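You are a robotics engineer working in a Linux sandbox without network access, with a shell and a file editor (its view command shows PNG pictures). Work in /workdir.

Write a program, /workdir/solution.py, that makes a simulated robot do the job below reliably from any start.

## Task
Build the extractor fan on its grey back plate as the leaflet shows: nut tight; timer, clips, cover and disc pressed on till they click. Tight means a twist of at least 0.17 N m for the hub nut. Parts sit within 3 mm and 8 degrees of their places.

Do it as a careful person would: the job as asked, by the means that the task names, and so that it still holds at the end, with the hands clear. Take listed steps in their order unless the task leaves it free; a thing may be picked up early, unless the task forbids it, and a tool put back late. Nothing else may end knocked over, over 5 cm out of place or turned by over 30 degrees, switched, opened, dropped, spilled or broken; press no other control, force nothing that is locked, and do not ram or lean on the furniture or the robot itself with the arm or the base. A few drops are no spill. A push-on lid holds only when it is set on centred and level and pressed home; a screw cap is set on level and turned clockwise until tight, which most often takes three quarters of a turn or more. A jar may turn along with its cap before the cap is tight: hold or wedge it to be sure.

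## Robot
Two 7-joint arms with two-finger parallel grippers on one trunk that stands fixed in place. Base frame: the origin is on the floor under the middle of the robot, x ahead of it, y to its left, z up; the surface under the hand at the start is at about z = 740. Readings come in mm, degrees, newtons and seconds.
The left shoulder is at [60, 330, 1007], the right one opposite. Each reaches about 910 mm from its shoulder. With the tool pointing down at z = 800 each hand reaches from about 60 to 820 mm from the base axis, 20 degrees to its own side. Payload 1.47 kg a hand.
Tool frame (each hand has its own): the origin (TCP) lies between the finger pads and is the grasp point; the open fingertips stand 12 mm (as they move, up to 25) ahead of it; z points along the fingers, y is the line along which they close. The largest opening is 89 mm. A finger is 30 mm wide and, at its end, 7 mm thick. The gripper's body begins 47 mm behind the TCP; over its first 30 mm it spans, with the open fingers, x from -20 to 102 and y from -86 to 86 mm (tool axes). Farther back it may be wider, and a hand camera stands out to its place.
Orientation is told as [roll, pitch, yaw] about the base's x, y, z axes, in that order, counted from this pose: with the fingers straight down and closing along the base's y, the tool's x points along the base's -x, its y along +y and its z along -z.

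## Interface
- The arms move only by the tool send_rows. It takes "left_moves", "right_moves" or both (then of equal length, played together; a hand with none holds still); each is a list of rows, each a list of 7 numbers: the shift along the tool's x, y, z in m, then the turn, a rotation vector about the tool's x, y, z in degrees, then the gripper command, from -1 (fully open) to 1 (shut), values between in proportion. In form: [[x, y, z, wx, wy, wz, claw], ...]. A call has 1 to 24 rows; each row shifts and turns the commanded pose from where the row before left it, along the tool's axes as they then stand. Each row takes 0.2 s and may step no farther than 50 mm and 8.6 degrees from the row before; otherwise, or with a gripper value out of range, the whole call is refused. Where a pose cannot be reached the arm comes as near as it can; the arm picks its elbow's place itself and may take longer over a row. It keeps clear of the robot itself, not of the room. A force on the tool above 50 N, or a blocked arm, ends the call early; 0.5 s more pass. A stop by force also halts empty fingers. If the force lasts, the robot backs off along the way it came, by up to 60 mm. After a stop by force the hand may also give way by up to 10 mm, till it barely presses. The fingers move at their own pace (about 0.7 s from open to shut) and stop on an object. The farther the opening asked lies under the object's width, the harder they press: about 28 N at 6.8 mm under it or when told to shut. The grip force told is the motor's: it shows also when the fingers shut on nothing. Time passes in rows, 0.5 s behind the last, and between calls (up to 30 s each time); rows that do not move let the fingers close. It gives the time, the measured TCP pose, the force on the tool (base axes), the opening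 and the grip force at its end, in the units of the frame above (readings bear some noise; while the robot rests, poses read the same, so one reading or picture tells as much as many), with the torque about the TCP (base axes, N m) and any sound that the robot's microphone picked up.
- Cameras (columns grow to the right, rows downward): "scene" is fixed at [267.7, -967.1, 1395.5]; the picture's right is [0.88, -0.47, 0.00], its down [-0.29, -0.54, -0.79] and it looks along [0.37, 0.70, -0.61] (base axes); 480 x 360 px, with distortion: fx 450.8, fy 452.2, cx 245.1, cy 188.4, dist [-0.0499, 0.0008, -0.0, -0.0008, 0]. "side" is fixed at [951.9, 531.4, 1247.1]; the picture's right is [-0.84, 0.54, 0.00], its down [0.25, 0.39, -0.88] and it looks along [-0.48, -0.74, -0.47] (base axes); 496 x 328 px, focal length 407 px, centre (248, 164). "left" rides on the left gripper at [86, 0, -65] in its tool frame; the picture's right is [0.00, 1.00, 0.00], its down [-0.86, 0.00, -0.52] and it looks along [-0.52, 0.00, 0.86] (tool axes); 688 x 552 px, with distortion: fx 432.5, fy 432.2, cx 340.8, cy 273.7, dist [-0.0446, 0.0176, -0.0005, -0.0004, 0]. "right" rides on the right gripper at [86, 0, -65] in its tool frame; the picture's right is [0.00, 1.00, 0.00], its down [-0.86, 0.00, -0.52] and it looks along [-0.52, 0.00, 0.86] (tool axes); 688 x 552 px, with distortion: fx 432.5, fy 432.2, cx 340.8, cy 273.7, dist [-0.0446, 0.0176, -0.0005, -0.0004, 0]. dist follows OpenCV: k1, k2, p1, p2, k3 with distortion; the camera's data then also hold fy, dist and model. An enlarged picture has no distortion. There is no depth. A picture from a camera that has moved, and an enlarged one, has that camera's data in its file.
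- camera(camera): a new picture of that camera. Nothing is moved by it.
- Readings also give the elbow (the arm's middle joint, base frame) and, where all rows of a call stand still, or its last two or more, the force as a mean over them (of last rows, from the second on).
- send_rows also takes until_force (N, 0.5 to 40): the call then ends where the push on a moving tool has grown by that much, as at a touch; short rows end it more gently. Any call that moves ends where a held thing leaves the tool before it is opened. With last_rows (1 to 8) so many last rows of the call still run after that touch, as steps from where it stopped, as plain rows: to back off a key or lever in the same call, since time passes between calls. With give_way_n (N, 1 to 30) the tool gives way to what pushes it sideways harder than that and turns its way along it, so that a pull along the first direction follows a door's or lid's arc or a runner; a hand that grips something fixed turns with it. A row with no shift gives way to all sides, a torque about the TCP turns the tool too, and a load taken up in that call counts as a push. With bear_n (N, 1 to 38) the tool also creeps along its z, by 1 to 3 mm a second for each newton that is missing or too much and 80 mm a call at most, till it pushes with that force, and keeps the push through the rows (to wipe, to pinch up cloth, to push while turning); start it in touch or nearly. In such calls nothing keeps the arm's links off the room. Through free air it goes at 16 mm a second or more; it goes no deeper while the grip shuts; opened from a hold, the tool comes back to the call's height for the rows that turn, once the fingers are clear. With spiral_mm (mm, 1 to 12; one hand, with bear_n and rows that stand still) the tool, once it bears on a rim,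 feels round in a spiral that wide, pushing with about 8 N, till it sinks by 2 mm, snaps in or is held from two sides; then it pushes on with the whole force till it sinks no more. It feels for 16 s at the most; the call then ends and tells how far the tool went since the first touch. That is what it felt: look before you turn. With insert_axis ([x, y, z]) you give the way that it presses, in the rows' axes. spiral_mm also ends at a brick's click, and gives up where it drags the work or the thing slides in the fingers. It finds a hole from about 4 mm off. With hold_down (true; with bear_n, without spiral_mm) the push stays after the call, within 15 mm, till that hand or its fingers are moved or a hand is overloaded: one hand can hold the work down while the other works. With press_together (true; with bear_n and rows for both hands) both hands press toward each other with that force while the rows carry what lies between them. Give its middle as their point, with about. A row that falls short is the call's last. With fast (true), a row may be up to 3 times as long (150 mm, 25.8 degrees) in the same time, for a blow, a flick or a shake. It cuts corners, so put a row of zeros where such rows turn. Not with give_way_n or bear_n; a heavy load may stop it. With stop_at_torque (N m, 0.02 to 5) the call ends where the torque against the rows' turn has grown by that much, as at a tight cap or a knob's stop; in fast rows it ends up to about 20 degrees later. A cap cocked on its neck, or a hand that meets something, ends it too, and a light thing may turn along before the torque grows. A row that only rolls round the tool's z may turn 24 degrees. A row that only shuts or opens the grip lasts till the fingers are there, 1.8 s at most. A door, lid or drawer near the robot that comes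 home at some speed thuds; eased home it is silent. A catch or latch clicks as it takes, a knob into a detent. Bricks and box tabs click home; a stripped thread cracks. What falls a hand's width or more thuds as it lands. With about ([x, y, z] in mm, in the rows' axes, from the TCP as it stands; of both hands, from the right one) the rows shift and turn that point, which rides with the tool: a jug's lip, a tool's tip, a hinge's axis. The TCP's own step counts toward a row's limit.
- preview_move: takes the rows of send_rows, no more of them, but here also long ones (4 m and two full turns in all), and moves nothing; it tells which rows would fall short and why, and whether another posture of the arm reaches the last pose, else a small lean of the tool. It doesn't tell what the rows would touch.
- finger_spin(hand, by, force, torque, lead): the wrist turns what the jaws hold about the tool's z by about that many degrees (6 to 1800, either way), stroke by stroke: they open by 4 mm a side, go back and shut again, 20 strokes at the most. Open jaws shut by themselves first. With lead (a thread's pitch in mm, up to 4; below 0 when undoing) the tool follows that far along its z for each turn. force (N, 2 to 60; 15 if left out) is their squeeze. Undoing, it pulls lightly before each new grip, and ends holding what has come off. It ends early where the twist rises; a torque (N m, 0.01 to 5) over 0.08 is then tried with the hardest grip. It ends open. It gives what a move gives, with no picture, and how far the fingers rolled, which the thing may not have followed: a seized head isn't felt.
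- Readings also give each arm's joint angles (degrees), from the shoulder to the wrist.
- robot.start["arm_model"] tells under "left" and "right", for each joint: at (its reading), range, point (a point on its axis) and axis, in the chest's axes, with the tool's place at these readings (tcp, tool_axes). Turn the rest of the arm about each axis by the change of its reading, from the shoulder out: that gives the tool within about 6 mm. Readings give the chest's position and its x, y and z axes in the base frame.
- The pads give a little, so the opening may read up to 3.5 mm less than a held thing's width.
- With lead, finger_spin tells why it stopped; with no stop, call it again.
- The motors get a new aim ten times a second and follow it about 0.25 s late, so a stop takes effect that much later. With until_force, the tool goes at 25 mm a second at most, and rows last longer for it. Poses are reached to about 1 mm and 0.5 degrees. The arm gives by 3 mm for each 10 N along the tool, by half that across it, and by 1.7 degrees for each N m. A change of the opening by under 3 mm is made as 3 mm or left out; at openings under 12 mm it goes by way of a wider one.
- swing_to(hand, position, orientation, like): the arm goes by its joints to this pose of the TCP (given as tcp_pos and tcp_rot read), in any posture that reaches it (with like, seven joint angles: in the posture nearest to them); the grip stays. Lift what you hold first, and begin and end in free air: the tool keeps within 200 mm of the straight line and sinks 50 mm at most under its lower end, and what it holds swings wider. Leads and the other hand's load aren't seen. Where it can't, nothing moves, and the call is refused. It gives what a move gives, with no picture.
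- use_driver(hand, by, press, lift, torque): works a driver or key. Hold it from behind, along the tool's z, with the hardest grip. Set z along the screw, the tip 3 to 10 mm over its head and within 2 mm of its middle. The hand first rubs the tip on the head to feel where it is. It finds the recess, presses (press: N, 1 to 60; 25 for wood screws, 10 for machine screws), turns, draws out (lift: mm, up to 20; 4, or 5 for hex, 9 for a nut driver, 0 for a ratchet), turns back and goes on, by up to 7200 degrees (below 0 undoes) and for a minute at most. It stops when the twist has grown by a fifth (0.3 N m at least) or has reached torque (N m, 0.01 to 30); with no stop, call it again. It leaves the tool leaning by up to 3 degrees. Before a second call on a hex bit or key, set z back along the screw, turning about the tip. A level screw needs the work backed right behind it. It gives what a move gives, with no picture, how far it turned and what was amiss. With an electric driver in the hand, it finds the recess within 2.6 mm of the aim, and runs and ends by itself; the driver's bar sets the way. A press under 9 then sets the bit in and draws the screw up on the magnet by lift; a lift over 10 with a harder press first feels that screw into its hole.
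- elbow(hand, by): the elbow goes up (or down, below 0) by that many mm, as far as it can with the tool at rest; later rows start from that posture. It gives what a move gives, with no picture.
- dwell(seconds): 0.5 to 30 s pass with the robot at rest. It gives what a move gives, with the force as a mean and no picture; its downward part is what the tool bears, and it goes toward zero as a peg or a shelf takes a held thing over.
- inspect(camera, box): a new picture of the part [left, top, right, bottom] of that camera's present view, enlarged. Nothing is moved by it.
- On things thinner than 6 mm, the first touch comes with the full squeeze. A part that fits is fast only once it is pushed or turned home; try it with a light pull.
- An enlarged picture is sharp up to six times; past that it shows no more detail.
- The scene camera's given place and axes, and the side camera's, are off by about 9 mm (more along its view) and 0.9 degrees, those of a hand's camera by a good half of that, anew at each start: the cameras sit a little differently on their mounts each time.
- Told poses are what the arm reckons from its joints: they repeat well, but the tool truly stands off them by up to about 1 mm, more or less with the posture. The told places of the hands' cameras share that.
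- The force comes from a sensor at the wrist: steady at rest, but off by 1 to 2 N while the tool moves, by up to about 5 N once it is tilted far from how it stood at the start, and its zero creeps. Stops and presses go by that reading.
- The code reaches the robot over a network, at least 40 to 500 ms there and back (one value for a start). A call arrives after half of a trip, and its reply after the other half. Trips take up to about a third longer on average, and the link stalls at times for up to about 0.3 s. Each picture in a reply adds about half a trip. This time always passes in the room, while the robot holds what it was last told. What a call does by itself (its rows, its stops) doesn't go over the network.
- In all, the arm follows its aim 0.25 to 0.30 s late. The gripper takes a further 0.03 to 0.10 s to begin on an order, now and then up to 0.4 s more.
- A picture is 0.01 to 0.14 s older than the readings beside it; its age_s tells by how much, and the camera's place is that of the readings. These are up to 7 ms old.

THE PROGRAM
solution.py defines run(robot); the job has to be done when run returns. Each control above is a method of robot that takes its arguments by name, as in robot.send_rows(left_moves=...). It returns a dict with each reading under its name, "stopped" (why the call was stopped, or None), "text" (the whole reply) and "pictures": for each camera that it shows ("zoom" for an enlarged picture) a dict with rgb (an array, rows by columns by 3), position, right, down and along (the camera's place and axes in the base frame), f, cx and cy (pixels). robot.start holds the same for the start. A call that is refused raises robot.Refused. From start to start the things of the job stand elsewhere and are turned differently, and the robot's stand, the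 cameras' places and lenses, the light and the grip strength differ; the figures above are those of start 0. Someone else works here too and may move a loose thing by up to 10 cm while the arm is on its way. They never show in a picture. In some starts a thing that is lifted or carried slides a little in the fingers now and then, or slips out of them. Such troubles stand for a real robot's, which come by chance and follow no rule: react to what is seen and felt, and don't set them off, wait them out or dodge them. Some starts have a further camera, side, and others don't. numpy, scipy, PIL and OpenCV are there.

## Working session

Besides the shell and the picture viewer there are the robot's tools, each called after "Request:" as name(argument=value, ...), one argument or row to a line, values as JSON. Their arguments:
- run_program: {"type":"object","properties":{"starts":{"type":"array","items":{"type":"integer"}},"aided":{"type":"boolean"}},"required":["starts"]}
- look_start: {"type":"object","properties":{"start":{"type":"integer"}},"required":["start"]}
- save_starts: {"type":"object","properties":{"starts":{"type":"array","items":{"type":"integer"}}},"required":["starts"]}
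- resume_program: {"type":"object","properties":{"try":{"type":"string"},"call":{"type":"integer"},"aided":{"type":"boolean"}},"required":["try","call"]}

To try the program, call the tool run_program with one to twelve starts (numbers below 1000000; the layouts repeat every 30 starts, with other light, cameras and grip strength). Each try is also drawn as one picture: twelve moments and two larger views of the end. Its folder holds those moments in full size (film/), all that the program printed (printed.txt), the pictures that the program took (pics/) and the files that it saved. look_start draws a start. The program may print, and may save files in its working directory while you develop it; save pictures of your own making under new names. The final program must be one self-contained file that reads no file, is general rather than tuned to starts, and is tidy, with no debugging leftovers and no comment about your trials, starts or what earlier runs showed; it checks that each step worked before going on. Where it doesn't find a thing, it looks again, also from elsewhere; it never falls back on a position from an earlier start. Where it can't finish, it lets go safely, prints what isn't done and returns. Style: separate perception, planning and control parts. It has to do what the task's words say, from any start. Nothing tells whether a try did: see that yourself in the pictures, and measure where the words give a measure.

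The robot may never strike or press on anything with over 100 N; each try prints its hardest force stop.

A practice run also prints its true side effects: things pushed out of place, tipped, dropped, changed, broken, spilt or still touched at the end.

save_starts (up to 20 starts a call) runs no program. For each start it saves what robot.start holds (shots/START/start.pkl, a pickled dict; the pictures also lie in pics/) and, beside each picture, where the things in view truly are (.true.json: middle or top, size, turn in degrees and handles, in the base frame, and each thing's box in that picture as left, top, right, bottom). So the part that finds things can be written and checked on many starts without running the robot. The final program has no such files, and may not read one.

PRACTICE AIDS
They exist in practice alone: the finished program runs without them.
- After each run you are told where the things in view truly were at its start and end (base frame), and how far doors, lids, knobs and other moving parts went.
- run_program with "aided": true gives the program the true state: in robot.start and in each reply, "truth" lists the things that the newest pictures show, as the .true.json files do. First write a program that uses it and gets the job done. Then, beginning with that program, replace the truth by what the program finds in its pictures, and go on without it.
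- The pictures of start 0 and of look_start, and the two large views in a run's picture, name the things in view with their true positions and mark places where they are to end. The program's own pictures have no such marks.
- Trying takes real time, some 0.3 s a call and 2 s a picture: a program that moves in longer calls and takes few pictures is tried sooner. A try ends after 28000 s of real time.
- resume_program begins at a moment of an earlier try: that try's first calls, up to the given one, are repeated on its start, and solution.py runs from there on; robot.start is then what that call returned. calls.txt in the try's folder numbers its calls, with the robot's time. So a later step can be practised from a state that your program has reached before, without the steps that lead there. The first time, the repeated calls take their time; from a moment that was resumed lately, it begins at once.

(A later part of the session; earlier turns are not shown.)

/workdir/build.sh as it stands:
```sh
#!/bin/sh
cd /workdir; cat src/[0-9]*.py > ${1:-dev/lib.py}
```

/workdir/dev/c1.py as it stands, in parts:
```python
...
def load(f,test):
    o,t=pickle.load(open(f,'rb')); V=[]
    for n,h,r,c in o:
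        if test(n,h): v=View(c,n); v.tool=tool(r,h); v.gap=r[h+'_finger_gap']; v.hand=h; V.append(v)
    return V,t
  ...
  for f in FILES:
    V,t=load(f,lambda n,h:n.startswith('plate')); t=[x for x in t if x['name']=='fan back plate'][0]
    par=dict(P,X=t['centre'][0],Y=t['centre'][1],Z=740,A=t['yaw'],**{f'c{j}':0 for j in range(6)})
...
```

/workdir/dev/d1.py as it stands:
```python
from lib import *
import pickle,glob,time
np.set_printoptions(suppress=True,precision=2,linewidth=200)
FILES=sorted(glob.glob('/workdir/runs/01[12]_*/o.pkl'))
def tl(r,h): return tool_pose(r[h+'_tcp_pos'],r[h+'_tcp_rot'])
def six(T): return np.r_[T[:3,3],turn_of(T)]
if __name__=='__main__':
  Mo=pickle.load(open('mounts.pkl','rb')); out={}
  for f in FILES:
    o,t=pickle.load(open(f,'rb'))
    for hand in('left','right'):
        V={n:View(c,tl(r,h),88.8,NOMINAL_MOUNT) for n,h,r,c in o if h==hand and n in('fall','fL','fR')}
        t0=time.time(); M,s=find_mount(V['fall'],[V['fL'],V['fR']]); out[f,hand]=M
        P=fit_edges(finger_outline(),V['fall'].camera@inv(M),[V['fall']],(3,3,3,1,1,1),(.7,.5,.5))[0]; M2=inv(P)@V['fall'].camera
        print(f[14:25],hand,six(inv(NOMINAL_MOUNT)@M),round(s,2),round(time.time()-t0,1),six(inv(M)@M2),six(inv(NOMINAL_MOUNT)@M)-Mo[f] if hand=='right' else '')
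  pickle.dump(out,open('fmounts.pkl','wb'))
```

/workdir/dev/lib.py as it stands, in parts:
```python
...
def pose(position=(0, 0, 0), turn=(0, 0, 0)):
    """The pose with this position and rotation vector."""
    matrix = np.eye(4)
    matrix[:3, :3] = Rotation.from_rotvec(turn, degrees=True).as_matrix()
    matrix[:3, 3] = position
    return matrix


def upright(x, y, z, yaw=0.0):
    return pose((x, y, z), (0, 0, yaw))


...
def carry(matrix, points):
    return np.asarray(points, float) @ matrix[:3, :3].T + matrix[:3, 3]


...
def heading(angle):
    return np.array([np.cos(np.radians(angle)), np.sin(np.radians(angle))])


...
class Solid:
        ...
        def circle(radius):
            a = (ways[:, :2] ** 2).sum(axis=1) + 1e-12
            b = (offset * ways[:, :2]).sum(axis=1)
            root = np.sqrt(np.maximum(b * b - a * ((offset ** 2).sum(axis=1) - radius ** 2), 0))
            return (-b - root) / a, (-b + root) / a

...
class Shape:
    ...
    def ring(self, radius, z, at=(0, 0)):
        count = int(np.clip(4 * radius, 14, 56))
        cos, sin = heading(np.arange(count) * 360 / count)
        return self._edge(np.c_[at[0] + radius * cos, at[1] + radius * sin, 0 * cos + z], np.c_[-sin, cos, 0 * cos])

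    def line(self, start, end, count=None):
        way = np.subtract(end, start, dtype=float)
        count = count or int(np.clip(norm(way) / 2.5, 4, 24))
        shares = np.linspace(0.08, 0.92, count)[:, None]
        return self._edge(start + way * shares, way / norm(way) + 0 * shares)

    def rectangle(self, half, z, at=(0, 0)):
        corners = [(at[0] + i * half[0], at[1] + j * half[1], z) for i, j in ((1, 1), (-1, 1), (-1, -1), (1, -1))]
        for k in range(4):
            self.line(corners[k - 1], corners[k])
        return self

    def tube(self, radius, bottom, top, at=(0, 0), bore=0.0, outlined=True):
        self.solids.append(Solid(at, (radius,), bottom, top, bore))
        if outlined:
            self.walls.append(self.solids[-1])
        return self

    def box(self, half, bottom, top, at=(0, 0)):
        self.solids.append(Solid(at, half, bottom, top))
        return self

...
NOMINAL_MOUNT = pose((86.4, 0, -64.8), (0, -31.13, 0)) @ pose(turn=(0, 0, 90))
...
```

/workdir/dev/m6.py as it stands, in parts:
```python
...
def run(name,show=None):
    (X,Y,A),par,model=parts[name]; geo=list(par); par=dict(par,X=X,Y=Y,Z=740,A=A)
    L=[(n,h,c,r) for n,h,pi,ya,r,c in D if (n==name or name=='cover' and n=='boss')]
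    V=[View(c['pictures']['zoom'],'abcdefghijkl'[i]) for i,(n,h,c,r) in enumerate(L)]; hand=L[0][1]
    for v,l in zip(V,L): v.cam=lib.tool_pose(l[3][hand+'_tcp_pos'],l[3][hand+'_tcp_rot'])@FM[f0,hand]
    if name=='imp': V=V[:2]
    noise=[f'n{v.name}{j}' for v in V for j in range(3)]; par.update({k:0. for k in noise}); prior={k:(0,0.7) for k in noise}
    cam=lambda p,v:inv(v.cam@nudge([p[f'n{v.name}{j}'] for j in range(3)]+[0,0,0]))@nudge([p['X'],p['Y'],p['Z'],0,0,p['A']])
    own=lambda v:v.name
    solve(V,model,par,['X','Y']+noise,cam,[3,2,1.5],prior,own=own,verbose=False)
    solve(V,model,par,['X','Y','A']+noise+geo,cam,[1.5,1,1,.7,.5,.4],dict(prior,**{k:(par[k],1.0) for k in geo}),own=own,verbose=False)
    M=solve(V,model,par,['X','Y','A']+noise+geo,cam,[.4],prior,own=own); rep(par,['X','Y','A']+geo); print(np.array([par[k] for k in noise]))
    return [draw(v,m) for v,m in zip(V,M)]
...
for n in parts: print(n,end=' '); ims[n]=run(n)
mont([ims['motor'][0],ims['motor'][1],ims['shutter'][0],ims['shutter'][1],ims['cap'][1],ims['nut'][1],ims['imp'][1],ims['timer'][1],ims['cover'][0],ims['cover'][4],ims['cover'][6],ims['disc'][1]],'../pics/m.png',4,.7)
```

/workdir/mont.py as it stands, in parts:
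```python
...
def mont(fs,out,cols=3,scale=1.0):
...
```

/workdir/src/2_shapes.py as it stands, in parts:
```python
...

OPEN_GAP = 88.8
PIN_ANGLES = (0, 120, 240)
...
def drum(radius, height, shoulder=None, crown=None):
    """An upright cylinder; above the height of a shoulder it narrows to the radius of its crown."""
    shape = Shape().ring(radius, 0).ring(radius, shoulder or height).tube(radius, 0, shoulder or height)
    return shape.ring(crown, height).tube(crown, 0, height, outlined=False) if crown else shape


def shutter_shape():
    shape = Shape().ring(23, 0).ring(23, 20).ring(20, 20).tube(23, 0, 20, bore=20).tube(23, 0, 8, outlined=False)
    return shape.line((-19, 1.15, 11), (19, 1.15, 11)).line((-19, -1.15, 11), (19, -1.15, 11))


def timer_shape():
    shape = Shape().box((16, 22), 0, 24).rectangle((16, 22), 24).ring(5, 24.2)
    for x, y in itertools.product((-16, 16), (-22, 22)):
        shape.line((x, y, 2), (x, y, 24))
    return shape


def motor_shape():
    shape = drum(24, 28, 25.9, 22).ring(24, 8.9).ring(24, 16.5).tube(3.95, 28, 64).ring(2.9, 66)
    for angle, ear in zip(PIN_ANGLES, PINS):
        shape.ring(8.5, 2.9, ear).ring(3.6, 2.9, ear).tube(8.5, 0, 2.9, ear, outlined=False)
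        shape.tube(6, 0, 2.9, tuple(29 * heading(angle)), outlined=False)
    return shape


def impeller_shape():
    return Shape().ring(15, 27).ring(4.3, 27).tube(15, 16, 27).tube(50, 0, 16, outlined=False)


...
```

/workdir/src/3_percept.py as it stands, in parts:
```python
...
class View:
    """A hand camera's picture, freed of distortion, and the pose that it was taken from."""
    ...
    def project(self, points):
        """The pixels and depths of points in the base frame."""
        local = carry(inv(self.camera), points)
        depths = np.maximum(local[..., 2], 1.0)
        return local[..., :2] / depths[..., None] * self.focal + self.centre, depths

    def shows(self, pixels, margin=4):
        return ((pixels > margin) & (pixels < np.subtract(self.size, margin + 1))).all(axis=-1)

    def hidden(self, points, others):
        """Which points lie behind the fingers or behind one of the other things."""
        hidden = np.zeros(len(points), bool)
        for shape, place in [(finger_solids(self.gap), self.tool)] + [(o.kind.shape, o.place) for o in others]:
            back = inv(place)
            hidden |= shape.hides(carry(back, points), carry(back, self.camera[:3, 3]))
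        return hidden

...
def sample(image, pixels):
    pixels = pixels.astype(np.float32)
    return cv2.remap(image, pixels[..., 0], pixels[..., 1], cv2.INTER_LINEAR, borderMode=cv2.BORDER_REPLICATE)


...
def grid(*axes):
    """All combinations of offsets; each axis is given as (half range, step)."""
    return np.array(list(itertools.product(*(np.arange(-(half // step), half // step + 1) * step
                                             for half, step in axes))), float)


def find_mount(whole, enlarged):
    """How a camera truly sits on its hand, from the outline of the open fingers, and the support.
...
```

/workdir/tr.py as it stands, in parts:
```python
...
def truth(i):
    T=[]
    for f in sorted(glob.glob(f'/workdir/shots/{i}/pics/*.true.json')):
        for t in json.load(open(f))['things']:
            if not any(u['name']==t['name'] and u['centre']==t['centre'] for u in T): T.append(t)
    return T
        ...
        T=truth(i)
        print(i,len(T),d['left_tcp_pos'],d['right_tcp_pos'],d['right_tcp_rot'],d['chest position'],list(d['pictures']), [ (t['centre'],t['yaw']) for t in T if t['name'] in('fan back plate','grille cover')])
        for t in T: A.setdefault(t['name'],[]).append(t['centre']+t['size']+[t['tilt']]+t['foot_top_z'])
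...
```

View /workdir/pics/m.png

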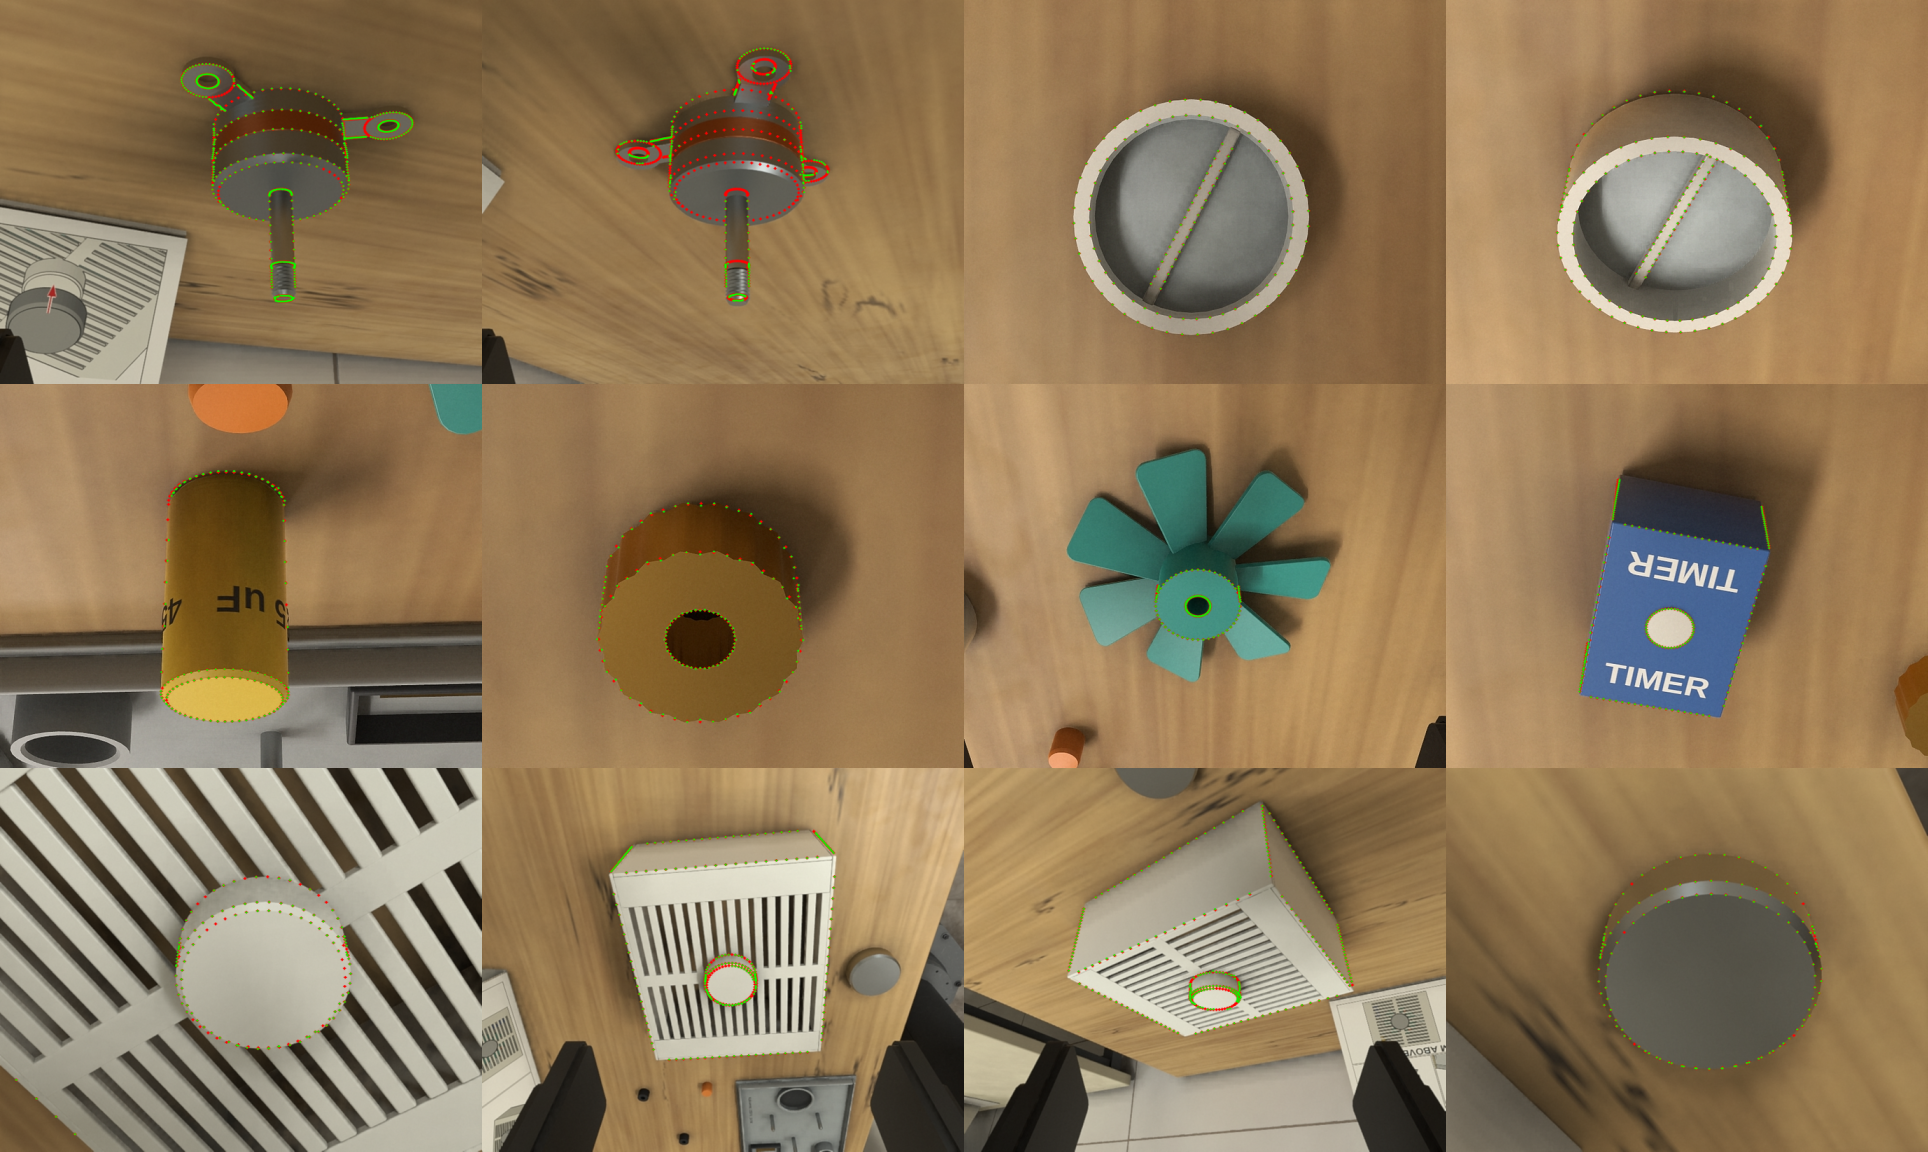

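```bash
cd /workdir/src; python3 - <<'E'
s=open('2_shapes.py').read()
s=s.replace("shape.line((-19, 1.15, 11), (19, 1.15, 11)).line((-19, -1.15, 11), (19, -1.15, 11))","shape.line((-19, 1.1, 12), (19, 1.1, 12)).line((-19, -1.1, 12), (19, -1.1, 12))")
s=s.replace("box((16, 22), 0, 24).rectangle((16, 22), 24).ring(5, 24.2)","box((16, 22), 0, 23.5).rectangle((16, 22), 23.5).ring(5, 24)").replace("shape.line((x, y, 2), (x, y, 24))","shape.line((x, y, 2), (x, y, 23.5))")
s=s.replace("drum(24, 28, 25.9, 22).ring(24, 8.9).ring(24, 16.5).tube(3.95, 28, 64).ring(2.9, 66)","drum(24, 28, 26, 22).ring(24, 8.9).ring(24, 16.5).tube(3.9, 28, 65).ring(2.9, 66)")
s=s.replace("88","87").replace("OPEN_GAP = 87.8","OPEN_GAP = 88.8").replace("ring(4.3, 27)","ring(4.4, 27)")
open('2_shapes.py','w').write(s)
E
cd ..; ./build.sh; cd dev; cat > d2.py <<'E'
from d1 import *
import sys; sys.path.insert(0,'..'); from tr import truth; from mont import mont
import json
FM=pickle.load(open('fmounts.pkl','rb'))
def surveys():
    for f in FILES:
        o,t=pickle.load(open(f,'rb'))
        yield f[14:25].strip('/'),[View(c,tl(r,h),88.8,FM[f,h]) for n,h,r,c in o if n.startswith('survey')],t,[h for n,h,r,c in o if n.startswith('survey')]
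def tplace(x):
    p=upright(x['centre'][0],x['centre'][1],740,x['yaw'])
    return p@pose((-9.5,0,0)) if x['name']=='fan motor' else p
def starts():
    for i in range(30):
        d=pickle.load(open(f'/workdir/shots/{i}/start.pkl','rb')); V=[]
        for h in('left','right'):
            v=View(d['pictures'][h],tl(d,h),88.8,NOMINAL_MOUNT); M,s=find_mount(v,[v]); V.append((d['pictures'][h],tl(d,h),88.8,M))
        yield str(i),V,truth(i),['left','right']
F={'fan back plate':([(0,60,4),(0,-60,4),(-70,60,4),(20,20,4),(-70,-60,4),(80,0,4)]),'motor mount':(5.7,11),'push clip':(3.5,14),'hub nut':(8,12),'capacitor':(5,40),'draught shutter':(21.5,20),'trim disc':(15,18),'fan motor':(15,28),'impeller':(10,27),'timer module':(9,24),'grille cover':(12,102)}
def feat(rgb):
    l=np.log(rgb.astype(np.float32)+4); return np.stack([l[...,1],l[...,0]-l[...,1],l[...,2]-l[...,1]],-1)
if __name__=='__main__':
    S=list(starts()); pickle.dump(S,open('starts.pkl','wb')); S=[(n,[View(*a) for a in V],t,h) for n,V,t,h in S]
    A={}; W=[]
    for name,V,t,H in list(surveys())+S:
        for v in V:
            g=grid((150,10),(450,10))+[560,-130]; uv,_=v.project(np.c_[g,0*g[:,0]+740]); uv=uv[v.shows(uv)&(uv[:,1]<370)]
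            if len(uv)<100: continue
            Fv=feat(cv2.GaussianBlur(v.rgb,(0,0),.7)); c=sample(Fv,uv[:,None])[:,0]; c=c[(c[:,1]>0.12)&(c[:,2]<-0.3)]; w=np.median(c,0); W.append(w)
            A.setdefault('wood',[]).extend(c-w)
            for x in t:
                if x['name'] not in F: continue
                f=F[x['name']]; P=np.array(f) if len(f)>2 else np.c_[f[0]*heading(np.arange(12)*30).T,[f[1]]*12]
                P=carry(tplace(x),P); uv,z=v.project(P)
                if v.shows(uv,10).all() and not v.hidden(P,[]).any() and z.mean()<480: A.setdefault(x['name'],[]).append(np.median(sample(Fv,uv[:,None])[:,0],0)-w)
    print('wood abs',np.percentile(W,[0,10,50,90,100],axis=0).T)
    for k,a in A.items(): print(k,len(a),*np.percentile(a,[1,5,50,95,99],axis=0).T)
    im=np.full((900,1800,3),255,np.uint8); cols=[(200,200,200),(0,0,0),(255,0,0),(0,160,0),(0,0,255),(255,0,255),(0,200,255),(200,200,0),(0,90,160),(130,0,130),(100,100,255),(90,90,90)]
    for j,((k,a),c) in enumerate(zip(A.items(),cols)):
        for p in np.array(a)[::(1 if k!='wood' else 20)]:
            cv2.circle(im,(int(520+p[1]*350),int(650-p[2]*400)),2,c,-1); cv2.circle(im,(int(1500+p[0]*250),int(650-p[2]*400)),2,c,-1)
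        cv2.putText(im,k,(900,20+j*22),0,.7,c,2)
    cv2.imwrite('../pics/m.png',im)
E
python3 d2.py
```

```text
wood abs [[ 4.29  4.62  4.73  4.87  4.97]
 [ 0.16  0.23  0.26  0.27  0.36]
 [-0.51 -0.46 -0.43 -0.4  -0.36]]
wood 126609 [-0.71 -0.32  0.    0.15  0.22] [-0.05 -0.03  0.    0.03  0.05] [-0.12 -0.03  0.    0.04  0.08]
fan back plate 40 [0.01 0.04 0.17 0.26 0.31] [-0.25 -0.25 -0.24 -0.23 -0.23] [0.35 0.35 0.37 0.38 0.38]
impeller 63 [-0.15 -0.04  0.11  0.21  0.23] [-1.07 -1.06 -1.01 -0.84 -0.67] [0.28 0.29 0.31 0.32 0.32]
draught shutter 53 [-0.12  0.03  0.37  0.55  0.57] [-0.21 -0.21 -0.2  -0.19 -0.18] [0.3  0.3  0.32 0.34 0.34]
capacitor 49 [0.07 0.19 0.34 0.43 0.49] [-0.1  -0.08 -0.07 -0.05 -0.03] [-0.61 -0.59 -0.56 -0.2  -0.13]
push clip 170 [-0.25 -0.16 -0.05  0.13  0.2 ] [0.1  0.15 0.3  0.32 0.33] [-0.42 -0.4  -0.34 -0.02  0.08]
timer module 55 [-0.39 -0.3  -0.22 -0.04 -0.01] [-0.65 -0.64 -0.6  -0.44 -0.38] [0.63 0.69 0.81 0.84 0.84]
motor mount 177 [-1.24 -1.16 -0.95 -0.65 -0.22] [-0.21 -0.2  -0.17 -0.04  0.  ] [0.04 0.11 0.32 0.36 0.37]
fan motor 63 [-0.32 -0.29 -0.2  -0.02  0.42] [-0.25 -0.24 -0.22 -0.21 -0.21] [0.33 0.33 0.34 0.38 0.4 ]
hub nut 54 [-0.43 -0.41 -0.28  0.43  0.71] [-0.17 -0.04  0.06  0.08  0.08] [-0.49 -0.48 -0.42 -0.3  -0.08]
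trim disc 35 [-0.38 -0.32 -0.15  0.47  0.88] [-0.27 -0.24 -0.2  -0.18 -0.16] [0.26 0.27 0.32 0.39 0.43]
grille cover 21 [0.42 0.42 0.55 0.64 0.8 ] [-0.22 -0.21 -0.21 -0.2  -0.19] [0.3  0.31 0.33 0.34 0.34]
```

View /workdir/pics/m.png

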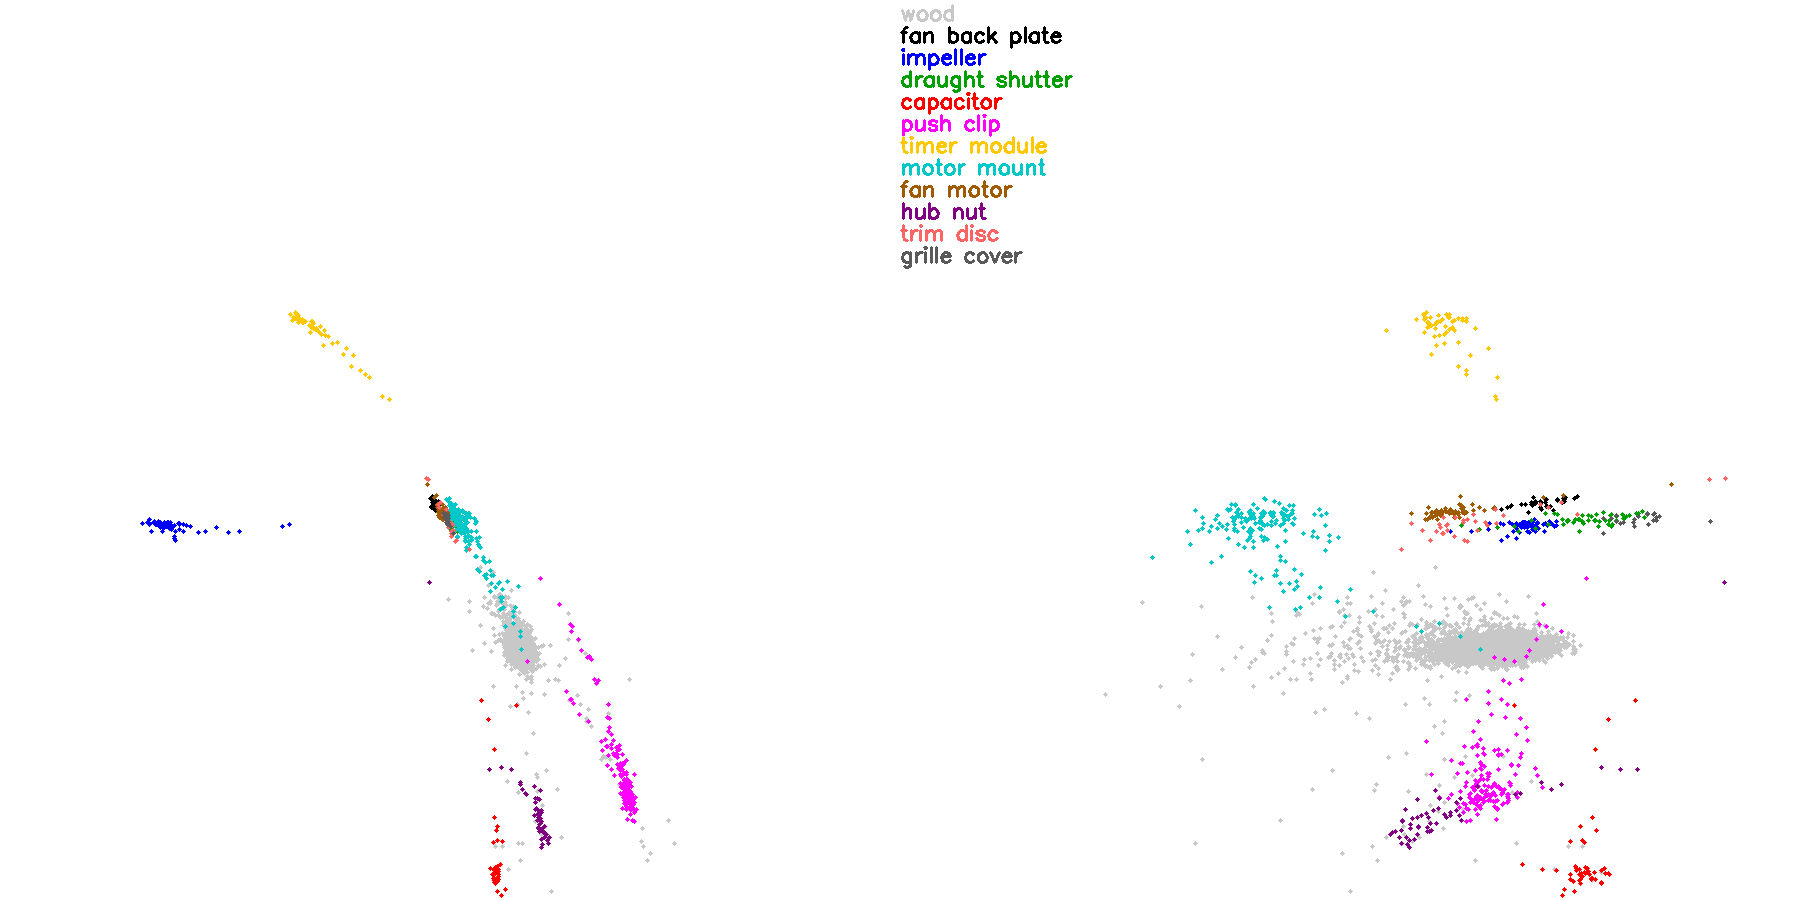

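```bash
cd /workdir/dev; cat > /tmp/a.py <<'E'
import sys; sys.path.insert(0,'/workdir/dev')
from d2 import *
for i in range(30):
    T=truth(i); L=[t for t in T if 'leaf' in t['name'] or 'instr' in t['name']]
    if not L: print(i,'none',end=' | '); continue
    L=L[0]; P=inv(upright(*L['centre'][:2],740,L['yaw']))
    D=sorted([(round(float(np.hypot(max(abs(q[0])-210,0),max(abs(q[1])-96,0))-max(t['size'][:2])/2)),t['name'][-6:]) for t in T if t['name']!=L['name'] for q in [carry(P,t['centre'])]])
    print(i,L['centre'],L['yaw'],D[:2],end=' | ')
print(L)
ims=[]
for n,V,t,H in surveys():
    ims+=[V[6].rgb[...,::-1].copy()]
mont(ims,'/workdir/pics/m.png',3,.8)
E
python3 /tmp/a.py; grep -i -h leaf /workdir/runs/012*/*.txt | head
```

```text
0 none | 1 [793.0, -39.0, 873.0] -96.0 [(47, 'm disc'), (62, ' motor')] | 2 [783.0, -41.0, 873.0] -92.0 [(29, 'module'), (63, ' motor')] | 3 [795.0, -343.0, 873.0] -89.0 [(31, ' plate'), (49, ' cover')] | 4 [781.0, -141.0, 873.0] -95.0 [(50, 'h clip'), (83, ' plate')] | 5 [777.0, -125.0, 873.0] -89.0 [(26, 'h clip'), (74, ' cover')] | 6 none | 7 none | 8 [802.0, -176.0, 873.0] -86.0 [(40, ' motor'), (121, ' cover')] | 9 none | 10 none | 11 none | 12 [813.0, -227.0, 873.0] -92.0 [(75, ' motor'), (91, ' plate')] | 13 none | 14 [795.0, -297.0, 873.0] -92.0 [(48, ' motor'), (125, ' cover')] | 15 [781.0, -245.0, 873.0] -95.0 [(71, ' motor'), (77, ' mount')] | 16 none | 17 [784.0, -82.0, 873.0] -88.0 [(63, ' motor'), (96, ' cover')] | 18 none | 19 none | 20 [780.0, -168.0, 873.0] -96.0 [(57, ' plate'), (99, ' motor')] | 21 [861.0, -209.0, 873.0] -89.0 [(51, ' plate'), (93, 'peller')] | 22 [849.0, -178.0, 873.0] -95.0 [(7, ' cover'), (86, 'hutter')] | 23 none | 24 none | 25 [803.0, -175.0, 873.0] -93.0 [(67, 'h clip'), (75, ' plate')] | 26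 [786.0, -169.0, 873.0] -94.0 [(46, 'h clip'), (72, ' motor')] | 27 none | 28 none | 29 none | []
```

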